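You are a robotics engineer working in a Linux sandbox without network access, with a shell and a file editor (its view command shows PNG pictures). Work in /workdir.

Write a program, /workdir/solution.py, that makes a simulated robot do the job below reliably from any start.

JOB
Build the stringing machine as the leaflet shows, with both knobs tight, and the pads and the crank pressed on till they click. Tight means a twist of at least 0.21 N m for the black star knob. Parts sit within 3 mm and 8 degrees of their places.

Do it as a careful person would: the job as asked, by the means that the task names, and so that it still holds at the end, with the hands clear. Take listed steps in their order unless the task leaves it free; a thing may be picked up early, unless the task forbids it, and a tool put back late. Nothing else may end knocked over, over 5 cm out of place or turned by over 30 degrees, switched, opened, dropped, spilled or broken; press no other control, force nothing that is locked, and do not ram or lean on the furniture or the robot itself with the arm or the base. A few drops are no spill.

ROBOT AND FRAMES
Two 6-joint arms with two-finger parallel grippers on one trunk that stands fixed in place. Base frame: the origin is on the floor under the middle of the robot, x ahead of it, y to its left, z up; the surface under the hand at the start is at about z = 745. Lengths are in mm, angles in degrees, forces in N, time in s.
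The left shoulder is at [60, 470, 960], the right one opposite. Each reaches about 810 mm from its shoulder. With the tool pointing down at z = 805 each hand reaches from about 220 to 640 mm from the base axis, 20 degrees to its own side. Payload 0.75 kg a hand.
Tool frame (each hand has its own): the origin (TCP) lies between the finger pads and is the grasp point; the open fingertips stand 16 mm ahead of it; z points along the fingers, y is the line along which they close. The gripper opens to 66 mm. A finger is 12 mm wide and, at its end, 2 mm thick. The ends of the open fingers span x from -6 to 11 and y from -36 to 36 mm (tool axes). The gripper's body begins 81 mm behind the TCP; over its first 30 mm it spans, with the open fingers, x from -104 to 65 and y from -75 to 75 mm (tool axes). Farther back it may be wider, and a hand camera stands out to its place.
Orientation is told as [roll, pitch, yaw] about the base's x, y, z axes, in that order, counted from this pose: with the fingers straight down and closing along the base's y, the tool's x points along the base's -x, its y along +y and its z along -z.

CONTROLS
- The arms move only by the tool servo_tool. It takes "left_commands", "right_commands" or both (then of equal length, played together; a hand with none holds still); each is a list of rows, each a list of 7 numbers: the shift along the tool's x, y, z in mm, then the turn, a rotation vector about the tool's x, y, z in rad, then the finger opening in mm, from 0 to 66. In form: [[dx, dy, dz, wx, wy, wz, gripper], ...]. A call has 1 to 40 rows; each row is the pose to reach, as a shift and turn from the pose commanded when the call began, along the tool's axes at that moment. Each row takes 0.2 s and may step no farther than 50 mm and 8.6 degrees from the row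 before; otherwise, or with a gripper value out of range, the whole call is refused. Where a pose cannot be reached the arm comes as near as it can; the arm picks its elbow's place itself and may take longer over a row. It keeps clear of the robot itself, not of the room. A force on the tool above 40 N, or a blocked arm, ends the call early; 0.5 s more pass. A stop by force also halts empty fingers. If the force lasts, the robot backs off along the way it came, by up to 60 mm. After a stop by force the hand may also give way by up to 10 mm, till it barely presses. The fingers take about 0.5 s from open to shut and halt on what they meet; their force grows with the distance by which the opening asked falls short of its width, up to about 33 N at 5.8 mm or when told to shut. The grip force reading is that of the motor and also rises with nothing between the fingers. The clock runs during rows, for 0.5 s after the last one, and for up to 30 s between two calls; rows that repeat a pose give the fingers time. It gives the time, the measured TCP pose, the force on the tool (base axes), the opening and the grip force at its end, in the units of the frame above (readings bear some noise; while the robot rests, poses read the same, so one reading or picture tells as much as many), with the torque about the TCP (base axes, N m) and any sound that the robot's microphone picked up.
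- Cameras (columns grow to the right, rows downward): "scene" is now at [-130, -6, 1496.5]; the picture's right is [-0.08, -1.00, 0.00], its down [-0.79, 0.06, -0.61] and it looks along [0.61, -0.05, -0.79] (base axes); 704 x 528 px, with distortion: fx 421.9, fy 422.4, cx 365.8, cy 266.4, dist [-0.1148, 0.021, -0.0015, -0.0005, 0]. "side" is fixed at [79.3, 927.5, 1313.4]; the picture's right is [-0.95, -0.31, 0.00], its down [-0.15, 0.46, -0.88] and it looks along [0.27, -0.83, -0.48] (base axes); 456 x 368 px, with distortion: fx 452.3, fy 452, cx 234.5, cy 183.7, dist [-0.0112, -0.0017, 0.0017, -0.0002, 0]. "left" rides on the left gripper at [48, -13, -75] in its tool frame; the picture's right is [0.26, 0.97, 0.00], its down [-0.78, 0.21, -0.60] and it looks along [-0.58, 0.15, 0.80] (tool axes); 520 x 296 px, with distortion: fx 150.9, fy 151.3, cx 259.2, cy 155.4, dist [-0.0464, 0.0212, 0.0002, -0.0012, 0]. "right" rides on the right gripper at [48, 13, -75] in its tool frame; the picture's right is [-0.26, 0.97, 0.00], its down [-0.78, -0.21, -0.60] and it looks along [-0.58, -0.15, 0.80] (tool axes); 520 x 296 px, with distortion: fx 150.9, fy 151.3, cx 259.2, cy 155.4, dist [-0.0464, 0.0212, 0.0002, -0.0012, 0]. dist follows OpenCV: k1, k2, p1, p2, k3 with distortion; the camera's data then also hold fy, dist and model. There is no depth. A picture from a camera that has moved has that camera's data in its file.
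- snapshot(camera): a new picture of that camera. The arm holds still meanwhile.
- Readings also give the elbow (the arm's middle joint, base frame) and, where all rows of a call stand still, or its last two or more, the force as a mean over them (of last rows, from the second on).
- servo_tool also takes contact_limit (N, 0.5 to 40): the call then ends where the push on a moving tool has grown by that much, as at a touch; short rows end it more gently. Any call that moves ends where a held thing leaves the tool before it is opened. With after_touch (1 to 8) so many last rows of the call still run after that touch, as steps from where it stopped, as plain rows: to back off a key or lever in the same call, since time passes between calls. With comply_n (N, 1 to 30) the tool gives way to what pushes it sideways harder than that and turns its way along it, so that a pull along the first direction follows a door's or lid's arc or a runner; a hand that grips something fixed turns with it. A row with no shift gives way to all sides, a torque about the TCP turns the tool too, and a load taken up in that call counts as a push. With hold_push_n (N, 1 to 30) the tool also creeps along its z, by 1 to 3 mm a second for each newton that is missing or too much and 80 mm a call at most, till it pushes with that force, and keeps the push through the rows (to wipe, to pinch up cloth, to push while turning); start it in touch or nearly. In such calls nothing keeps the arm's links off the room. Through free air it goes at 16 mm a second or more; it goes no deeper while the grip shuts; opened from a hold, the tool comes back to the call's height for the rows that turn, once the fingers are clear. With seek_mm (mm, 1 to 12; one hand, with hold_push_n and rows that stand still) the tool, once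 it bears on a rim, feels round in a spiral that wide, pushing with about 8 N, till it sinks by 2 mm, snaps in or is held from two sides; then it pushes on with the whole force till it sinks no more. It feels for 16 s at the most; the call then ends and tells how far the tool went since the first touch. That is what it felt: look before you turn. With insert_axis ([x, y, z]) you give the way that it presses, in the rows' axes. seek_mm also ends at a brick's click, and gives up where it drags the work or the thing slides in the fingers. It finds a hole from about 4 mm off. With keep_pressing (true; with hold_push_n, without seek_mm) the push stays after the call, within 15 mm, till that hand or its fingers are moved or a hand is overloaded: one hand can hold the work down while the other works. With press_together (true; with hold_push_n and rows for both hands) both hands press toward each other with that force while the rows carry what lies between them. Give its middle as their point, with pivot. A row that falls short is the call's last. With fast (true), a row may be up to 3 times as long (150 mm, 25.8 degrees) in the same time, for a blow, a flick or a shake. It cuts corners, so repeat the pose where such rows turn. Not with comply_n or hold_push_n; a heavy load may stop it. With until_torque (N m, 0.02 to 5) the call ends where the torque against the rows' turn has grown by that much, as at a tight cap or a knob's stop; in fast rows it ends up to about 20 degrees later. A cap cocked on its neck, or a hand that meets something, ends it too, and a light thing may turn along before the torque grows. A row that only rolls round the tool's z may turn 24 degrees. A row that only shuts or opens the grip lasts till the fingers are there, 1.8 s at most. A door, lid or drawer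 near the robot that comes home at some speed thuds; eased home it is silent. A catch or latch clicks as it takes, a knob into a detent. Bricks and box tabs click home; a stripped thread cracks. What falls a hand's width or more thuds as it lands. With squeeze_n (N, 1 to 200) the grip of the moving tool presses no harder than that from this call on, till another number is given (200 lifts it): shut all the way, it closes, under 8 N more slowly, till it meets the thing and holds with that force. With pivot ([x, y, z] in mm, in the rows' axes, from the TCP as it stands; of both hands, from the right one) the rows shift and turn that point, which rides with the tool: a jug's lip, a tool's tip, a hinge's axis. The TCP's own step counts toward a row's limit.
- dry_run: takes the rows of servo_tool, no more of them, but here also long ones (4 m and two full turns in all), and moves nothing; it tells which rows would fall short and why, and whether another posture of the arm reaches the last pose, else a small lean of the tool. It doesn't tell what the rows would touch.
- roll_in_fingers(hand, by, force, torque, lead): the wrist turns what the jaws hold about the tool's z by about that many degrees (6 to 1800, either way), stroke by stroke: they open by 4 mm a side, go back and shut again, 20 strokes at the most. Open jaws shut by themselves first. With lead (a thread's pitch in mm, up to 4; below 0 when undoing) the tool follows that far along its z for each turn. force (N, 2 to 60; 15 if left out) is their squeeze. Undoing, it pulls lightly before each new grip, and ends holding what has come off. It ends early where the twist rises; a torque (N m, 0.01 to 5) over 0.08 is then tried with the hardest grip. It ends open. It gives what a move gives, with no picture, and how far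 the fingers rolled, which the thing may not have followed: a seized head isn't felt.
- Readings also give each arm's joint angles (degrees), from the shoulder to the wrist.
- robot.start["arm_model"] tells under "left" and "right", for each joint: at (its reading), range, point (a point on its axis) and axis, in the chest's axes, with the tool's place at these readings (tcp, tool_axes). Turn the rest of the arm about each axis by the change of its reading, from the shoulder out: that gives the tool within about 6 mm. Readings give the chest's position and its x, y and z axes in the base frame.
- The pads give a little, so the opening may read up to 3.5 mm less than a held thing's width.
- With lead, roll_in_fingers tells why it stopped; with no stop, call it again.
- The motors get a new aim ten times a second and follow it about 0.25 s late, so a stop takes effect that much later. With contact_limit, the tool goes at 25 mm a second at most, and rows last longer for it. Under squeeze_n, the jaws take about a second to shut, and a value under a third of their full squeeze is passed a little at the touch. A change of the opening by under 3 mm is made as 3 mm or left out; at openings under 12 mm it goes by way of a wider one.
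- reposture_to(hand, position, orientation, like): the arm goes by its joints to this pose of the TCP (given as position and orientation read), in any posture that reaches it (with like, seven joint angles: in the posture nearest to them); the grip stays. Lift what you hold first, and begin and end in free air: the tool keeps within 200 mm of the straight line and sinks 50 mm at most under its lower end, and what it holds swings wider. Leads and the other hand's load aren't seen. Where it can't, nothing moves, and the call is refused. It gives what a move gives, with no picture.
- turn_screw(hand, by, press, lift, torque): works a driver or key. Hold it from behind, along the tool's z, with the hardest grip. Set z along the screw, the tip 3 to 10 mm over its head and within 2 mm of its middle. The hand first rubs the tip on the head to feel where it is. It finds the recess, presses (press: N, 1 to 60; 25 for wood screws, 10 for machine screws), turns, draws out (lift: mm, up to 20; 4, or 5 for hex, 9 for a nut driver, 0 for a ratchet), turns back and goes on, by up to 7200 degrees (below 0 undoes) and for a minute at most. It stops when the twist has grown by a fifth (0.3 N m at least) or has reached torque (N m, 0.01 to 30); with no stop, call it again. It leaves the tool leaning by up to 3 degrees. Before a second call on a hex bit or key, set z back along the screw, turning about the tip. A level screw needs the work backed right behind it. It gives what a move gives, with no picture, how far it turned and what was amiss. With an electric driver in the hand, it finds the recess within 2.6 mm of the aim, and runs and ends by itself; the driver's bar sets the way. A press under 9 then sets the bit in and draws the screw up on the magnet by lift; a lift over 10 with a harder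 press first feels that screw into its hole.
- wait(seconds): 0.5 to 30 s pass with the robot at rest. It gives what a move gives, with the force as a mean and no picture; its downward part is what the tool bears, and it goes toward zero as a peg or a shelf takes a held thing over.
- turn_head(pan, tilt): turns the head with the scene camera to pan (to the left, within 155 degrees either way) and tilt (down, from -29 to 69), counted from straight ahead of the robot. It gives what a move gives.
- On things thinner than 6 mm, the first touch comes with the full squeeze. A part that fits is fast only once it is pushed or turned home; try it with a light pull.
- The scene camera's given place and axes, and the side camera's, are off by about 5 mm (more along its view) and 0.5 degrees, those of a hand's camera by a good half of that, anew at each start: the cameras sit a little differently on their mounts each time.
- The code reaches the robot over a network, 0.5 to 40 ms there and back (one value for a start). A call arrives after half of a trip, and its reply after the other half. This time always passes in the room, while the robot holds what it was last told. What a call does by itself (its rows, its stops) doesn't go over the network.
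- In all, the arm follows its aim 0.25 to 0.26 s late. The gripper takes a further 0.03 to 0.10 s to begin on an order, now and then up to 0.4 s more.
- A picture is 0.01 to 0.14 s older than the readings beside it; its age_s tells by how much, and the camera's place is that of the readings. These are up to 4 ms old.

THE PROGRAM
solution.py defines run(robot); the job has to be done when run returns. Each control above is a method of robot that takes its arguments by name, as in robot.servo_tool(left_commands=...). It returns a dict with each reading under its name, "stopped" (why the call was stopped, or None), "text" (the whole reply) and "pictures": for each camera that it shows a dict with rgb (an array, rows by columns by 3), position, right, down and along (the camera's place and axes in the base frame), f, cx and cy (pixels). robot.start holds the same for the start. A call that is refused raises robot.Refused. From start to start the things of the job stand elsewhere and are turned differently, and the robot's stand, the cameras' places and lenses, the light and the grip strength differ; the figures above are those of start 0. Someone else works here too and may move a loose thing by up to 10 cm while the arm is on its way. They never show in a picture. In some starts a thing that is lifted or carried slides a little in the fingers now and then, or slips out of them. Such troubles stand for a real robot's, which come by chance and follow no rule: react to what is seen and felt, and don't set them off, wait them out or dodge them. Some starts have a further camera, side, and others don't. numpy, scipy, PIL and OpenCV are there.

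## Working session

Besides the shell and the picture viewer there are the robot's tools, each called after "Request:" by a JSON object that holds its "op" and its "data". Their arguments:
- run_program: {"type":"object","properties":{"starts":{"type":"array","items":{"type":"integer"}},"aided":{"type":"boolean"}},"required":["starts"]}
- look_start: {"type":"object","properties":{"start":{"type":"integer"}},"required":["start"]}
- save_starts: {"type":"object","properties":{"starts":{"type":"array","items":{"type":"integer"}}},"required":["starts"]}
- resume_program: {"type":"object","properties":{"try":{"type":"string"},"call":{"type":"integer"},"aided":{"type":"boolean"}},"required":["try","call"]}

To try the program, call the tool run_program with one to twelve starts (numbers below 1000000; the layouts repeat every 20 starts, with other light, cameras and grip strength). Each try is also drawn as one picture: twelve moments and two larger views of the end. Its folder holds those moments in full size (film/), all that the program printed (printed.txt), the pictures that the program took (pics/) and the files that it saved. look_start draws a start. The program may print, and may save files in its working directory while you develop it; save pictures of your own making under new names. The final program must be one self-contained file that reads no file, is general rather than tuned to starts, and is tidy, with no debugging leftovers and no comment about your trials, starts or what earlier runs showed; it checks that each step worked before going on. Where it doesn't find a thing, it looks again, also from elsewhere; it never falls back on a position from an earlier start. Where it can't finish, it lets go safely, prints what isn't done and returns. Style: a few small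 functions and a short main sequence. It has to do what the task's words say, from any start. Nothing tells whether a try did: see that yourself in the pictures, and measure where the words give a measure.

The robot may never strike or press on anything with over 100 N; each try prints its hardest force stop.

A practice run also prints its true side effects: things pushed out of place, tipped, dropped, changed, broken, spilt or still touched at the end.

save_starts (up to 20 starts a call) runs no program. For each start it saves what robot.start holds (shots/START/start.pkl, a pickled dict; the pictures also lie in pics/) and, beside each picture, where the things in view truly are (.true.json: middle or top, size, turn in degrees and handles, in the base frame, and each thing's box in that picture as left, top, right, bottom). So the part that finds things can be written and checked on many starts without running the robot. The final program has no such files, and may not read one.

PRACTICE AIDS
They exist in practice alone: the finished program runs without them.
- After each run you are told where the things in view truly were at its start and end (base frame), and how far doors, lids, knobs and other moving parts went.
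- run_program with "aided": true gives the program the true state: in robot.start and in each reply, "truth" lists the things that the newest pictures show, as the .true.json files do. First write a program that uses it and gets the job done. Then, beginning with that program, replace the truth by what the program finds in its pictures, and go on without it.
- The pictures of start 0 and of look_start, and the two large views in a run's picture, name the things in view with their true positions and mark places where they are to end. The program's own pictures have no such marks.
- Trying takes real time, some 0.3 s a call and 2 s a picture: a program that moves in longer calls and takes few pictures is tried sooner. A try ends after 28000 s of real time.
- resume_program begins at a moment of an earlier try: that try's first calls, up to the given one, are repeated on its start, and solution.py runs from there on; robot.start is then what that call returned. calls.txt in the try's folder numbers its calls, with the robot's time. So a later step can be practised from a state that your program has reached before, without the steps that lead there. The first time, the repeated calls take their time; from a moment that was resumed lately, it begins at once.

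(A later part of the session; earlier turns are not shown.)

```bash
cd /workdir && cat src/e_arm.py src/f_base.py
```

```text
# ---------------------------------------------------------------- an arm that learns its own errors

OPEN = 66.0
FRICTION = np.array([0.3, 0.22, 0.2, 0.11, 0.1, 0.3]) * DEG
STIFFNESS = np.array([75, 220, 210, 55, 92, 55])
ERROR_SPREADS = np.r_[[2.5 * DEG] * 6, 9, 9, 7, [0.5 * DEG] * 3, [2.5] * 3, [0.4 * DEG] * 3]


class Setback(Exception):
    """A step did not work out and has to be tried anew."""


def hand_at(tool, opening):
    return [Body(HOUSING, tool)] + [Body(FINGERS[s], tool @ pose((0, s * opening / 2, 0))) for s in (1, -1)]


def sag(side, joints, load=0.0):
    """How far the soft joints give way under the arm's own weight and a load in N."""
    tool, axes, points = chain(side, joints)
    out = (points - points[0])[:, :2] @ [np.cos(joints[0]), -side * np.sin(joints[0])]
    torques = (np.cross(tool[:3, 3] - points, -Z * load) * axes).sum(1) / 1000
    return np.array([0, out[4] / 400, (out[4] - out[2]) / 545, 0, 0, 0]) * DEG + torques / STIFFNESS


class Arm:
    """One arm. Tool poses are true ones, in the frame in which the table and the machine's base are placed.

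    errors holds the joints' offsets, the step of the arm's foot and the step of the camera on its mount.
    """

    def __init__(self, robot, name):
        self.robot, self.name, self.side = robot, name, 1 if name == "left" else -1
        self.errors = np.zeros(18)
        self.opening, self.way, self.trim = OPEN, np.ones(6), np.zeros(6)
        self.held, self.as_taken, self.in_hand, self.width, self.load, self.other = None, None, None, 0.0, 0.0, None
        self.pressing, self.adrift, self.clicked = 0.0, False, False
        self.note(robot.start)
        self.aim = self.joints
        camera = chain(self.side, self.joints)[0] @ camera_mount(self.side)
        self.picture_offset = np.array(robot.start["pictures"][name]["position"]) - camera[:3, 3]

    def note(self, reply):
        self.reply = reply
        self.joints = joints_for(self.side, pose_as_read(self.reading("position"), self.reading("orientation")))
        self.gap = self.reading("finger_gap")
        self.clicked |= bool(re.search("heard:.*(snap|click)", reply["text"]))

    def reading(self, what):
        return self.reply[f"{self.name}_{what}"]

    def foot(self):
        place = pose(shoulder(self.side))
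        return nudged(place, self.errors[6:12]) @ inverse(place)

    def mount(self):
        return nudged(camera_mount(self.side), self.errors[12:])

    def tool(self, joints=None):
        return self.foot() @ chain(self.side, (self.joints if joints is None else joints) + self.errors[:6])[0]

    def joints_to(self, tool):
        return joints_for(self.side, inverse(self.foot()) @ tool) - self.errors[:6]

    def camera_steps(self, joints):
        """The camera's pose, and its step (6 x 18) for each of the errors."""
        tool = self.tool(joints)
        camera = tool @ self.mount()
        foot = levered(camera[:3, 3] - shoulder(self.side))
        turns = joint_steps(self.side, joints + self.errors[:6], camera[:3, 3] - self.errors[6:9])
        return camera, np.c_[turns, foot, np.kron(np.eye(2), tool[:3, :3])]

    def look(self):
        view = View(self.robot.snapshot(camera=self.name)["pictures"][self.name])
        view.joints = joints_for(self.side, shifted(view.told, -self.picture_offset) @ inverse(camera_mount(self.side)))
        view.gap = self.gap
        self.place_view(view)
        return view

    def place_view(self, view, rest=np.zeros(6)):
        """Sets the view's pose by what the arm has learnt, but for the step in rest."""
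        view.tool = self.tool(view.joints)
        view.guess, view.sure = view.tool @ self.mount(), sureness(0.4, 0.12)
        view.pose = nudged(view.guess, rest)
        view.blockers = [Body(FINGERS[s], view.tool @ pose((0, s * view.gap / 2, 0)), margin=2.5) for s in (1, -1)]

    def correct(self, step, views):
        self.errors = self.errors + step
        for view in views:
            self.place_view(view, gap_between(view.pose, view.guess))

    def send(self, aims, **options):
        """Commands the joint angles in aims one after the other, with rows put in where a step is too long."""
        path = [self.aim]
        for aim in aims:
            step = gap_between(chain(self.side, aim)[0], chain(self.side, path[-1])[0])
            count = int(max(np.linalg.norm(step[:3]) / 44, np.linalg.norm(step[3:]) / (8 * DEG))) + 1
            path += list(np.linspace(path[-1], aim, count + 1)[1:])
        for first in range(1, len(path), 40):
            stopped = self.play(path[first:first + 40], options)
            if stopped:
                break
        if self.held and self.gap < self.width - 6:
            name, self.held, self.load = self.held.kind.name, None, 0.0
            raise Setback(f"the {name} slipped out of the {self.name} hand")
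        return not stopped

    def rows_to(self, tools):
        steps = [inverse(chain(self.side, self.aim)[0]) @ tool for tool in tools]
        return {f"{self.name}_commands": [[*map(float, np.r_[step[:3, 3], spin_of(step), self.opening])] for step in steps]}

    def may_go(self, tool):
        """Whether the robot lets the hand come this near to its own body."""
        tool = shifted(chain(self.side, self.joints_to(tool))[0], -2 * (X + Z))
        return (clearance(hand_at(tool, OPEN), [Body(PLATE, np.eye(4))], 45) >= 45
                or "no clear posture" not in self.robot.dry_run(**self.rows_to([tool]))["text"])

    def play(self, aims, options):
        """One call of servo_tool. A stop takes the commands of both arms back to where the arms are."""
        reply = self.robot.servo_tool(**self.rows_to([chain(self.side, aim)[0] for aim in aims]), **options)
        self.aim = aims[-1]
        for arm in (self, self.other):
            arm.note(reply)
            if reply["stopped"]:
                arm.lose_track()
        astray = abs(self.aim - self.joints).max() > 10 * DEG
        if astray or "hold_push_n" in options:
            self.lose_track()
        if reply["stopped"] and self.other.pressing and not self.pressing:
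            self.other.bear_down(self.other.pressing)
            self.note(reply)
        return reply["stopped"] or astray

    def aims_for(self, path):
        """Commands that lead the joints along the path in spite of sag and friction."""
        aims, last = [], self.joints
        self.way[1] *= not self.overtaxed(self.tool())
        for joints in path:
            moving = abs(joints - last) > 0.2 * DEG
            self.way, last = np.where(moving, np.sign(joints - last), self.way), np.where(moving, joints, last)
            give = sag(self.side, joints, self.load)
            aims.append(joints - give + self.trim + (FRICTION + 0.42 * abs(give)) * self.way)
        return aims

    def follow(self, corners, pace=1.0):
        """Goes through the joint angles in corners, gently at both ends. False if it was stopped."""
        corners = np.array([self.joints, *corners])
        lengths = [max(abs(b - a).max() / (6 * DEG), abs(b - a).sum() / (7 * DEG),
                       np.linalg.norm(gap_between(self.tool(b), self.tool(a))[:3]) / 32, 1e-3)
                   for a, b in zip(corners, corners[1:])]
        marks = np.r_[0, np.cumsum(lengths)] / pace
        count = int(np.ceil(marks[-1])) + 2
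        speeds = np.minimum(1, np.minimum(np.arange(count) + 1, count - np.arange(count)) / 2.5)
        times = np.cumsum(speeds) / speeds.sum() * marks[-1]
        return self.send(self.aims_for(np.array([np.interp(times, marks, column) for column in corners.T]).T))

    def overtaxed(self, tool):
        """Whether the shoulder is too weak to lift the load from this pose."""
        return self.load > 0 and self.reach(tool) > 585

    def tipped(self, tool, most):
        """The pose, tipped inward about the held part by as many degrees as it takes for the shoulder not to rise."""
        pivot = pose((tool @ self.in_hand)[:3, 3])
        axis = unit(np.cross(Z, pivot[:3, 3] - shoulder(self.side)))
        tools = np.array([pivot @ pose(axes=spin(axis * tip * DEG)) @ inverse(pivot) @ tool for tip in np.arange(0, most, 0.1)])
        return tools[abs(self.joints_to(tools)[:, 1] - self.joints[1]).argmin()]

    def sparing(self, tool):
        return self.tipped(tool, 9) if self.overtaxed(tool) and self.overtaxed(self.tool()) else tool

    def draw_in(self):
        """Brings the load up and nearer by the elbow and the wrist alone."""
        here = self.tool()
        inward = (self.reach(here) - 560) * unit((shoulder(self.side) - here[:3, 3]) * (1 - Z))
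        self.follow([self.joints_to(self.tipped(shifted(here, step), 45)) for step in (Z * 55, Z * 75 + inward)], 0.5)

    def slide_to(self, tool, pace=0.4):
        """Moves the tool in a straight line."""
        here = self.tool()
        step = gap_between(self.sparing(tool), here)
        count = int(np.linalg.norm(step[:3]) / 25) + 1
        return self.follow([self.joints_to(nudged(here, step * (k + 1) / count)) for k in range(count)], pace)

    def settle(self, tool, within=1.0):
        """Backs off a little and comes again from above till the tool rests at the pose. Tells if it got near."""
        way = np.where(self.joints_to(tool) - self.joints_to(shifted(tool, Z * 10)) < -0.05 * DEG, -1, 1)
        way[1] *= not self.overtaxed(tool)
        for count, gain in enumerate((0, 0.7, 0.5, 0.4, 0.3, 0.3, 0.3, 0.3, 0.3)):
            if self.miss(tool) < within * (1 + count / 10):
                break
            goal = self.joints_to(self.sparing(tool))
            error = goal - self.joints
            trim = self.trim + error * np.where((abs(error) > 0.6 * DEG) & (gain > 0), 0.8, gain)
            self.trim = np.clip(trim, -1.5 * DEG, 1.5 * DEG)
            self.send(self.aims_for([goal - way * DEG * back for back in (0.7, 0.7, 0.45, 0.2, 0.0)]))
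        return self.miss(tool) < 2.5

    def miss(self, tool):
        """How far the tool is off the pose, counting mostly what lies sideways."""
        return np.linalg.norm(gap_between(self.tool(), self.sparing(tool)) * [1, 1, 0.3, 35, 35, 35])

    def reach(self, at):
        """How far out from the shoulder the pose is."""
        return np.linalg.norm((at[:3, 3] - shoulder(self.side))[:2])

    def above(self, tool):
        """How far the tool is over the pose."""
        return self.tool()[2, 3] - tool[2, 3]

    def jump_to(self, joints):
        """Goes by the joints in free air, which also makes the commanded pose known again."""
        aim = joints - sag(self.side, joints, self.load)
        tool = chain(self.side, aim)[0]
        turns = Rotation.from_matrix(tool[:3, :3] @ POINTING_DOWN).as_euler("xyz", degrees=True)
        try:
            self.note(self.robot.reposture_to(hand=self.name, position=tool[:3, 3].tolist(), orientation=turns.tolist(),
                                              like=np.insert(aim / DEG, 2, 0).tolist()))
            self.aim, self.trim, self.adrift = aim, np.zeros(6), False
        except self.robot.Refused:
            self.lose_track()

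    def lose_track(self):
        """Takes the commanded pose to be where the arm is."""
        self.aim, self.trim, self.adrift = self.joints - sag(self.side, self.joints, self.load), np.zeros(6), True

    def fingers_to(self, opening):
        self.opening = opening
        self.send([self.aim] * 2)

    def bear_down(self, force):
        """From a touch, builds up a straight downward push with the spring of the joints."""
        steps = [sag(self.side, self.joints, share * force) - sag(self.side, self.joints) for share in (0.2, 0.45, 0.7, 0.9, 1, 1)]
        return self.send([self.aim + step for step in steps])

    def seek(self, force, width=4):
        return self.send([self.aim] * 3, hold_push_n=force, seek_mm=width, insert_axis=(-self.tool()[2, :3]).tolist())


# ---------------------------------------------------------------- the machine's base as a landmark


def blue_of(view):
    red, green, blue = np.moveaxis(view.smooth, 2, 0)
    return (blue > 1.12 * red + 2) & (blue > 1.04 * green)


def largest(mask):
    count, labels, stats, _ = cv2.connectedComponentsWithStats(mask.astype(np.uint8))
    return labels == 1 + stats[1:, cv2.CC_STAT_AREA].argmax() if count > 1 else mask


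def find_base(view):
    """The base as a scene picture shows it, or None."""
    mask = largest(cv2.morphologyEx(blue_of(view).astype(np.uint8), cv2.MORPH_OPEN, np.ones((5, 5))))
    if mask.sum() < 500:
        return None
    spots = view.on_level(np.argwhere(mask)[::3, ::-1], TABLE + 25)[:, :2]
    middle = spots.mean(0)
    way = np.linalg.eigh(np.cov(spots.T))[1][:, 1]
    tries = []
    for along in (way, -way):
        base = Body(BASE, flat(*(middle - 57 * along), TABLE, np.arctan2(along[1], along[0])),
                    sureness([20, 20, 0.01], [0.001, 0.001, 5]))
        fit([view], [base], reaches=(9, 6, 4, 2.5, 1.5))
        tries.append((np.divide(*agreement([view], [base])), base.pose))
    share, place = max(tries, key=lambda t: t[0])
    return Body(BASE, place) if share > 0.3 else None


def table_grey(view, base):
    """The table's colour in a picture, taken beside the base and beyond the boards."""
    spots = carry(base.pose, [(x, y, 0) for x in range(-150, 280, 15) for y in (-150, -120, -90, 90, 120, 150)]
                  + [(x, y, 0) for x in (-470, -440, 560, 590) for y in range(-160, 180, 15)])
    pixels = view.pixels(spots)
    seen = view.inside(pixels) & view.unhidden(spots, [base, *view.blockers])
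    colours = view.colours(pixels[seen]) if seen.sum() > 5 else view.smooth.reshape(-1, 3)[::50]
    plain = colours[(colours[:, 0] < 1.45 * colours[:, 2]) & (colours[:, 2] < 1.1 * colours[:, 0]) & (colours[:, 1] > 60)]
    return np.median(plain if len(plain) else colours, axis=0)


def wood_of(view, base):
    red, green, blue = np.moveaxis(view.smooth / table_grey(view, base), 2, 0)
    return (red > 1.45 * blue) & (red < 1.5 * green) & (red > 0.4)


def find_boards(view, base):
    """The two boards at the ends of the base, each anchored at its far inner corner."""
    wood = wood_of(view, base)
    pixels = np.argwhere(cv2.morphologyEx(wood.astype(np.uint8), cv2.MORPH_OPEN, np.ones((3, 3))))[:, ::-1]
    spots = view.on_level(pixels, TABLE + BOARD)[:, :2] - base.pose[:2, 3]
    boards = []
    for side, shape in BOARDS.items():
        near = (abs(spots[:, 0]) < 260) & (abs(spots[:, 1] - (300 if side > 0 else -410)) < 170)
        mask = np.zeros_like(wood)
        mask[pixels[near, 1], pixels[near, 0]] = True
        top = view.on_level(np.argwhere(largest(mask))[:, ::-1], TABLE + BOARD)
        if len(top) > 1000:
            yaw = wrapped(cv2.minAreaRect(top[:, :2].astype(np.float32))[2] * DEG, 90 * DEG)
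            corner = np.percentile(top @ spin(Z * yaw) * [1, -side, 1], 99.5, axis=0)
            middle = spin(Z * yaw) @ ((corner - shape.corners.max(0)) * [1, -side, 0])
            boards.append(Body(shape, flat(*middle[:2], TABLE, yaw), sureness([10, 10, 0.01], [0.001, 0.001, 3])))
    if boards:
        fit([view], boards, [base], (6, 4, 2.5, 1.5))
    return boards


def hand_axes(arm, spot, out=0.0, aside=0.0, roll=0.0):
    """Tool axes over a spot, the fingers leaning out from the shoulder and aside, rolled about them (degrees)."""
    away = spot - shoulder(arm.side)
    return (spin(Z * np.arctan2(away[1], away[0])) @ spin(np.array([aside, -out, 0]) * DEG)
            @ spin(Z * roll * DEG) @ POINTING_DOWN)


def looking(arm, spot, axes, distance):
    """The tool pose with these axes from which the hand camera sees the spot clear of the fingers."""
    sight = unit(np.array([-0.22, 0.06 * arm.side, 1]))
    return pose(spot - axes @ (sight * distance + camera_mount(arm.side)[:3, 3]), axes)


def leeway(joints):
    """How many degrees the joints have left before the ends of their useful ranges."""
    spare = np.minimum(joints / DEG - [-75, -85, 26, -125, 12, -168], [105, 66, 168, 125, 121, 168] - joints / DEG).min(-1)
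    return np.minimum(spare, (wrist_place(joints)[0] - 100) / 4)


def in_reach(arm, tool):
    joints = arm.joints_to(tool)
    return joints if leeway(joints) > 2 else None


def parked(side):
    axes = spin(Z * side * 40 * DEG) @ POINTING_DOWN
    return joints_for(side, pose((275, 650 * side, 1010), axes))


def calibration_views(arm, base, turn):
    """Hand pictures of the base and the nearer board from many sides."""
    near = np.array([-100, 0, DECK]) if arm.side > 0 else np.array([190, 0, DECK])
    views = []
    for along, across, out, aside, roll, distance in (
            (-190, 70, 15, 10, 90, 270), (-190, -60, -10, -15, 0, 260), (-170, -120, -5, 10, -110, 260),
            (-150, 60, 25, 15, -60, 270), (0, 0, 20, 20, -130, 260), (100, 0, 35, -15, -60, 250),
            (100, 0, 35, 10, 30, 240), (0, 0, 15, -20, 130, 250), (0, 0, 15, 0, 60, 290), (-60, -130, 5, 0, 0, 260)):
        spot = carry(base.pose, near + [arm.side * along, across, 0])
        tools = [looking(arm, spot, hand_axes(arm, spot, lean, aside, roll + turn), distance) for lean in range(out, 60, 5)]
        for joints in [j for j in (in_reach(arm, tool) for tool in tools) if j is not None][:1]:
            arm.follow([joints])
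            views.append(arm.look())
    return views


def calibrate(arm, views, base, boards):
    """Fits the arm's errors, first to the blue and wooden patches and then to all edges. Tells how well the base fits."""
    arm.errors, pictures = np.zeros(18), [view.smooth for view in views]
    for board in boards:
        board.pose = board.guess
    for view in views:
        arm.place_view(view)
        patches = np.dstack([wood_of(view, base), np.zeros(view.rgb.shape[:2]), blue_of(view)])
        view.smooth = cv2.GaussianBlur(patches.astype(np.float32) * 120, (0, 0), 1.0)
    slab = Body(Shape([SLAB], spacing=8), base.pose)
    fit(views, [slab] + [Body(board.shape, board.pose) for board in boards], (), (28, 20, 14), True, arm)
    fit(views, [slab, *boards], (), (20, 14, 14, 9, 6, 4), True, arm)
    for view, picture in zip(views, pictures):
        view.smooth = picture
    fit(views, [base, *boards], (), (5, 3.5, 2.5, 2, 1.5), arm=arm)
    return np.divide(*agreement(views, [base], boards))
```

```bash
cd /workdir && cat src/g_world.py src/h_kinds.py src/j_steps.py
```

```text
# ---------------------------------------------------------------- the workplace and moves through it


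class World:
    """The arms, the fixed things, and the parts as far as they have been seen."""

    def __init__(self, robot):
        self.robot, self.arms = robot, [Arm(robot, "left"), Arm(robot, "right")]
        self.base, self.boards, self.furniture, self.loose, self.built = None, [], [], [], []
        self.other_hand, self.last_seen, self.tried = [], None, []
        self.arms[0].other, self.arms[1].other = self.arms[::-1]

    def things(self, without=()):
        return [b for b in (self.base, *self.boards, *self.loose, *self.built) if b not in without]

    def nearer_arm(self, spot):
        return min(self.arms, key=lambda arm: np.linalg.norm(spot - shoulder(arm.side)))

    def lacking(self, kind):
        return kind.count - sum(part.kind is kind for part in self.loose + self.built)

    def missing(self):
        return [kind for kind in KINDS.values() if self.lacking(kind) and len(kind.grips.poses)]

    def ground(self, points):
        """The height of the table, the board, the base or the bar under each point."""
        heights = np.full(len(points), TABLE)
        for body in (*self.boards, self.base, *(part for part in self.built if part.shape is BAR)):
            slab, local = body.shape.hulls[0], carry(inverse(body.pose), points)
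            heights[((local > slab.min(0)) & (local < slab.max(0)))[:, :2].all(1)] = body.pose[2, 3] + slab[:, 2].max()
        return heights

    def room(self, bodies, without=(), within=25.0):
        """The least gap between the bodies and everything else."""
        lowest = min(carry(body.pose, body.shape.corners)[:, 2].min() for body in bodies)
        return clearance(bodies, self.things(without) + self.furniture + self.other_hand, min(within, lowest - TABLE))

    def moving_with(self, arm, tool):
        return hand_at(tool, arm.opening) + ([Body(arm.held.shape, tool @ arm.in_hand)] if arm.held else [])

    def raised(self, arm, joints, by):
        """The joint angles with the wrist swung up about the shoulder, but not in over it."""
        reach, height = wrist_place(joints)
        inward = reach - np.sqrt(max(reach ** 2 + height ** 2 - (height + by) ** 2, min(reach, 220) ** 2))
        tool, _, points = chain(arm.side, joints)
        step = (joints_for(arm.side, shifted(tool, Z * by - inward * unit((points[4] - points[0]) * (1 - Z)))) - joints)[1:3]
        lifted = joints + np.r_[0, step, 0, -step.sum() * np.cos(joints[3]), 0]
        return np.clip(lifted, JOINT_RANGE[0] + 7 * DEG, JOINT_RANGE[1] - 7 * DEG)

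    def route_room(self, arm, corners, enough):
        least = enough
        for a, b in zip(corners, corners[1:]):
            count = int(abs(b - a).sum() / (5 * DEG)) + 2
            for k in range(1, count):
                least = self.room(self.moving_with(arm, arm.tool(a + (b - a) * k / count)), (), least)
        return least

    def travel(self, arm, goal):
        """Takes the arm to the joint angles in goal by the lowest route that keeps clear."""
        if not arm.other.pressing:
            self.park(arm.other)
        if arm.adrift:
            arm.jump_to(arm.joints)
        if arm.overtaxed(arm.tool()) and np.linalg.norm((arm.tool(goal) - arm.tool())[:2, 3]) > 30:
            arm.draw_in()
        ends = [self.room(self.moving_with(arm, arm.tool(joints)), (), 28) for joints in (arm.joints, goal)]
        best = None
        for height in (0, 930, 980, 1040, 1100, 1170):
            corners = [self.raised(arm, joints, height - arm.tool(joints)[2, 3])
                       for joints in (arm.joints, goal) if arm.tool(joints)[2, 3] < height] + [goal]
            room = self.route_room(arm, [arm.joints, *corners], min(ends))
            if best is None or room > best[0] + 1:
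                best = room, corners
            if room >= min(ends) - 1:
                break
        if best[0] < min(ends[0] - 2, 3):
            raise Setback(f"the {arm.name} arm has no clear way")
        if not arm.follow(best[1], 0.7 if arm.held else 1.0):
            raise Setback(f"the {arm.name} arm was stopped on its way")
        if abs(arm.joints - goal).max() > 2.5 * DEG:
            arm.jump_to(goal)

    def park(self, arm):
        if abs(arm.joints - parked(arm.side)).max() > 10 * DEG:
            if arm.adrift:
                arm.jump_to(arm.joints)
            arm.follow([self.raised(arm, arm.joints, max(0.0, 1010 - arm.tool()[2, 3])), parked(arm.side)], 0.7 if arm.held else 1.0)

    def look_at(self, arm, spot, distance=170, earlier=(), wanted=None, without=()):
        """Takes a hand picture of the spot, along the wanted sight or from another side than the earlier views."""
        others = [unit(spot - view.pose[:3, 3]) for view in earlier]
        choices = []
        for out, aside, roll, far in itertools.product(range(-30, 61, 15), (-36, -18, 0, 18, 36), range(-150, 151, 50), (0, 50)):
            tool = looking(arm, spot, hand_axes(arm, spot, out, aside, roll), distance + far)
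            joints = in_reach(arm, tool)
            if joints is not None:
                eye = carry(tool, camera_mount(arm.side)[:3, 3])
                sight = unit(spot - eye)
                cost = abs(joints - arm.joints).max() * 0.3 + far / 60 + 4 * max(0, 0.8 + sight[2])
                cost += sum(12 * max(0, sight @ other - 0.78) for other in others)
                choices.append((cost + (0 if wanted is None else 12 * (1 - sight @ wanted)), joints, tool, eye))
        screens = [b for b in self.things(without) + self.furniture + self.other_hand
                   if b.shape.distance(carry(inverse(b.pose), [spot]), 12) >= 12]
        for _, joints, tool, eye in sorted(choices, key=lambda choice: choice[0]):
            blocked = any(b.shape.hides(carry(inverse(b.pose), eye), carry(inverse(b.pose), [spot]), 4)[0] for b in screens)
            if not blocked and self.room(self.moving_with(arm, tool)) > 18 and arm.may_go(tool):
                self.travel(arm, joints)
                return arm.look()
        raise Setback(f"the {arm.name} hand can't look at {spot.round()}")

    def look_round(self, part, sights=(None, None)):
        """Close pictures of a part from several sides."""
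        arm, views = self.nearer_arm(part.middle()), []
        arm.opening = OPEN
        for wanted in sights:
            with contextlib.suppress(Setback):
                views.append(self.look_at(arm, part.middle(), 150 + min(part.shape.radius, 80), views, wanted, [part]))
        return views

    def measure(self, views, without=(), held=()):
        """Sets the views and the built parts right by each other."""
        for view in views:
            view.sure = sureness(0.7, 0.15)
            view.blockers += self.other_hand
        fit(views, self.things([*self.loose, *without]), [*self.loose, *without, *held], (4, 2.5, 1.5))

    def correction(self, arm):
        """Takes a hand picture. Gives the step from where the machine is to where the arm has to aim for it."""
        view = arm.look()
        self.measure([view])
        return view.guess @ inverse(view.pose)

    def staleness(self, tool):
        """A cost for poses like those that were tried already in this step."""
        return 3 * sum(np.linalg.norm(gap_between(tool, tried) * np.repeat([1, 40], 3)) < 20 for tried in self.tried) ** 2

    def check_base(self):
        """Looks whether the machine has been shifted, and follows it if so."""
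        views, others = [], self.loose + self.built
        for arm in self.arms:
            with contextlib.suppress(Setback):
                views.append(self.look_at(arm, carry(self.base.pose, (50 - 130 * arm.side, 0, DECK)), 230, wanted=-Z))
        tries = [(max(0.4, 1.15 * np.divide(*agreement(views, [self.base], others))), self.base.pose)]
        for x, y, turn in itertools.product((-15, 0, 15), range(-24, 25, 12), range(-6, 7, 3)):
            trial = Body(BASE, self.base.pose @ flat(x, y, 0, turn * DEG), sureness([8, 8, 0.05], [0.05, 0.05, 3]))
            fit(views, [trial], others, (8, 5, 3, 2, 1.5), still=True)
            tries.append((np.divide(*agreement(views, [trial], others)), trial.pose))
        seen = max(tries, key=lambda t: t[0])[1]
        if abs(carry(seen - self.base.pose, BASE.corners)).max() > 2.5:
            step = seen @ inverse(self.base.pose)
            for body in (self.base, *self.built):
                body.pose = step @ body.pose

    def cover(self, spots, views=()):
        """Adds hand pictures to the views till each spot has been seen twice from near by."""
        views = list(views)
        for arm in self.arms:
            open_spots = spots[(spots[:, 1] - self.base.pose[1, 3] + 40) * arm.side > 0]
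            while True:
                open_spots = open_spots[sum((view.shows(open_spots) for view in views), np.zeros(len(open_spots))) < 2]
                if not len(open_spots):
                    break
                near = np.linalg.norm(open_spots[:, None] - open_spots, axis=2) < 90
                best = np.argmax(near.sum(1) - np.linalg.norm(open_spots - arm.tool()[:3, 3], axis=1) / 100)
                with contextlib.suppress(Setback):
                    views.append(self.look_at(arm, open_spots[best], 250, wanted=-Z))
                open_spots = np.delete(open_spots, best, 0)
        return views

    def scene(self, pan=0):
        """A picture from the head with the arms out of the way, set right by the base and the boards."""
        self.robot.turn_head(pan=pan, tilt=52)
        view = View(self.robot.snapshot(camera="scene")["pictures"]["scene"])
        if self.base:
            view.sure, view.blockers = sureness(5, 0.5), self.furniture[:1]
            fit([view], [self.base, *self.boards], (), (5, 3, 2, 1.5))
        return view

    def get_bearings(self):
        """Finds the base and the boards and calibrates both arms. Gives the pictures taken."""
        for arm in self.arms:
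            arm.jump_to(parked(arm.side))
        for pan in (0, 15, -15, 30, -30):
            view = self.scene(pan)
            self.base = find_base(view)
            if self.base:
                break
        else:
            raise Setback("the machine's base is not to be seen")
        self.boards = find_boards(view, self.base)
        views = []
        for arm in self.arms:
            taken = []
            for turn, enough in ((0, 0.65), (25, 0.6), (-25, 0.5)):
                taken += calibration_views(arm, self.base, turn)
                self.park(arm)
                if calibrate(arm, taken, self.base, self.boards) > enough:
                    break
            else:
                raise Setback(f"the {arm.name} camera's pictures don't fit the base")
            views += taken
        for board in self.boards:
            board.sure = None
        foot = (self.arms[0].errors[6:9] + self.arms[1].errors[6:9]) / 2
        self.furniture = [Body(PLATE, pose(foot)), Body(LEAFLET, self.base.pose)]
        return views


def table_spots(world, deck=False, spacing=50):
    """Spots over the boards, the table round them and, if asked, the machine's deck, where parts may lie."""
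    spots = carry(world.base.pose, [(x, y, 15) for x in range(-440, 580, spacing) for y in range(-270, 200, spacing)
                                    if x < -165 or x > 275 or y < (150 if deck else -70)])
    return spots[spots[:, 0] > world.furniture[0].pose[0, 3] + 205]


# ---------------------------------------------------------------- kinds of parts and where to take them

PAD_MIDDLE = 2.0
FINGER_TIP = 16.0


def grip_at(spot, across, width, depths, cost=0.0, flips=(1,), middle=PAD_MIDDLE):
    """Grips (tool pose in the part's frame, width, cost) that close across a spot, coming from all sides."""
    across = np.array(across, float)
    for flip, angle, (rank, depth) in itertools.product(flips, range(0, 360, 10), enumerate(depths)):
        along = spin(across * angle * DEG) @ (X if across[2] else -Z)
        axes = np.array([np.cross(across * flip, along), across * flip, along]).T
        yield pose(spot - axes @ [middle, 0, FINGER_TIP - depth], axes), width, cost + 0.7 * rank


class Grips:
    """Those of the grips that leave the hand clear of the shape; load is the weight in N that they bear."""

    def __init__(self, shape, grips, load=0.0, room=1.5):
        own, self.load = [Body(shape, np.eye(4))], load
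        grips = [grip for grip in grips if clearance(hand_at(grip[0], grip[1] + 9), own, 3) > room]
        self.poses, self.widths, self.costs = (np.array([grip[k] for grip in grips]) for k in range(3))


class Kind:
    """turns is how many times the part looks the same in a full turn; rests are the other ways that it can lie.

    paint gives its colour and the number of the solid that has it.
    """

    def __init__(self, name, shape, count, paint, turns, grips, rests=()):
        self.name, self.shape, self.count, self.turns, self.rests = name, shape, count, turns, [np.eye(3), *rests]
        self.grips = Grips(shape, itertools.chain(*grips), 7.0 * (shape is BAR))
        self.reversible, self.disc = name in ("ring", "tower", "wheel", "drum"), name in ("ring", "wheel")
        self.steady_rests = self.rests[:1] if self.disc else self.rests[name == "pin":]
        self.likes = np.array([flat(0, 0, 0, 2 * np.pi * k / turns) for k in range(turns)])
        self.colour, (planes, middle, radius) = paint[0], shape.solids[paint[1]]
        points = middle + np.random.default_rng(0).uniform(-radius - 8, radius + 8, (40000, 3))
        depth = (points @ planes[:, :3].T + planes[:, 3]).max(1)
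        self.core, self.halo = points[depth < -2][:30], points[(depth > 5) & (depth < 8)][:50]


ROUND, BOTH = 24, (1, -1)
RED, YELLOW, GREEN, BLACK, PALE, BROWN = range(6)
ON_SIDE, ON_HEAD = spin(Y * 90 * DEG), spin(Y * 180 * DEG)
KINDS = {kind.name: kind for kind in (
    Kind("bar", BAR, 1, (PALE, 0), 2, [grip_at((0, 0, 7), Y, 48, (5, 3.5, 2))]),
    Kind("fork", FORK, 2, (PALE, 0), 1, [grip_at((-8, 0, 4.6), X, 56, (3, 1.5), 0, BOTH),
                                         grip_at((-29, 0, 4.6), Y, 28, (3, 1.5), 12, BOTH),
                                         *(grip_at((18, 38 * k, 4.6), (0.8, -0.6 * k, 0), 21.5, (3,), 40, BOTH) for k in BOTH)]),
    Kind("wheel", WHEEL, 1, (YELLOW, 0), ROUND, [grip_at((0, 0, 5), Y, 55, (3.5, 2, 0.5))], [ON_SIDE]),
    Kind("ring", RING, 1, (PALE, 0), ROUND, [grip_at((0, 0, 6), Y, 54, (4, 2.5, 1))], [ON_SIDE]),
    Kind("tower", TOWER, 2, (BLACK, 0), 4, [grip_at((0, 0, 27), Y, 40, (12, 8))], [ON_SIDE]),
    Kind("drum", DRUM, 1, (GREEN, 1), ROUND, [grip_at((0, 0, 17), Y, 44, (15, 12))], [ON_SIDE]),
    Kind("crank", CRANK, 1, (BLACK, 2), 1,
         [grip_at((0, 0, 6), Y, 22, (4, 2.5), 0, BOTH), grip_at((50, 0, 26), X, 16, (7, 5, 3), 30, BOTH),
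          grip_at((50, 0, 26), Y, 16, (7,), 30, BOTH)], [spin(X * 90 * DEG), spin(X * -90 * DEG)]),
    Kind("knob", KNOB, 2, (BLACK, 0), 6, [grip_at((0, 0, 15), Y, 28, (9, 6)), grip_at((0, 0, 15), X, 32, (9, 6), 6)],
         [ON_SIDE @ spin(Z * 90 * DEG), ON_HEAD]),
    Kind("pin", PIN, 1, (YELLOW, 0), ROUND, [grip_at((0, 0, 32), Y, 20, (9, 7, 4))], [ON_SIDE, ON_HEAD]),
    Kind("pad", PAD, 4, (RED, 0), ROUND, [grip_at((0, 0, 11), Y, 18, (7, 5, 3)), grip_at((0, 0, 10), Z, 20, (6,), 30)],
         [ON_SIDE, ON_HEAD]),
    Kind("holder", HOLDER, 1, (BROWN, 0), ROUND, []))}


class Part(Body):
    def __init__(self, kind, at):
        super().__init__(kind.shape, at)
        self.kind, self.merit, self.even, self.inspected = kind, 0.0, True, False

    def plain(self):
        """Whether it was clearly seen to stand upright."""
        return self.merit > 0.55 and self.even and self.pose[2, 2] > 0.99

    def middle(self):
        return carry(self.pose, self.shape.middle)


# ---------------------------------------------------------------- the leaflet

PITCH = 1.25
TIGHT = 0.62  # N m as read, of which up to 0.2 are the joints' friction


class Step:
    """A part's place on the base or on an earlier step's part.

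    entries are the heights over its seat at which it meets a tip or a shoulder; play is how far it can turn there.
    locks is the step whose part it keeps from turning. Up to the height in low it counts as seated; glare makes
    a pale part look nearer than it is.
    """

    def __init__(self, kind, on, at, entries, play=0.5, locks=None):
        self.kind, self.on, self.at, self.entries, self.play, self.locks = KINDS[kind], on, at, entries, play, locks
        self.clicks, self.screws = kind in ("pad", "crank"), kind == "knob"
        self.low = 5.5 if self.kind.colour == PALE else 2.6
        self.part, self.fast, self.done = None, False, False

    def parent(self, world):
        return self.on.part if self.on else world.base

    def seat(self, world):
        return self.parent(world).pose @ self.at

    def mouth(self, world):
        """The place over which the part starts down: its seat, or for the pin the hole in the bar."""
        return self.locks.part.pose @ inverse(self.locks.at) @ self.at if self.kind.name == "pin" else self.seat(world)

    def hold(self, world, part, offset):
        """Counts the part as built, at an offset from its seat."""
        self.part, part.parent, part.guess = part, self.parent(world), self.at @ offset
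        part.pose = self.seat(world) @ offset
        part.sure = sureness([0.5, 0.5, 0.05], [0.05, 0.05, self.play])
        world.built.append(part)

    def take_back(self, world):
        """Counts the part as a loose one again."""
        part, self.part = self.part, None
        part.parent, part.sure, part.even, part.inspected = None, None, False, True
        world.built.remove(part)
        world.loose.append(part)

    def side(self, world):
        """The side of the arm that has to do it while the other holds the bar down; 0 if that needs no holding."""
        return np.sign(self.seat(world)[1, 3] - world.base.pose[1, 3]) if self.on else 0


def leaflet():
    bar = Step("bar", None, flat(0, 0, DECK + 12), (24,), 1.5)
    forks = [Step("fork", bar, flat(x, 0, 59, np.pi * (x > 0)), (23, 8), 3) for x in (-POST, POST)]
    return [Step("ring", None, flat(0, 0, DECK), (36,)), bar, Step("pin", None, flat(*BUSH, DECK + 3.7), (22, 8.3), locks=bar),
            *(Step("tower", bar, flat(x, 0, 14), (68, 53), 3) for x in (-POST, POST)), *forks,
            *(Step("knob", bar, flat(fork.at[0, 3], 0, 68.2), (14,), 8, fork) for fork in forks),
            *(Step("pad", fork, flat(*pin, 9.2), (13,)) for fork in forks[::-1] for pin in FORK_PINS),
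            Step("wheel", None, flat(*SPINDLE, DECK + 46), (54, 43.5)),
            Step("drum", None, flat(*SPINDLE, DECK + 56.2), (44, 33)),
            Step("crank", None, flat(*SPINDLE, DECK + 90), (10,), 3)]
```

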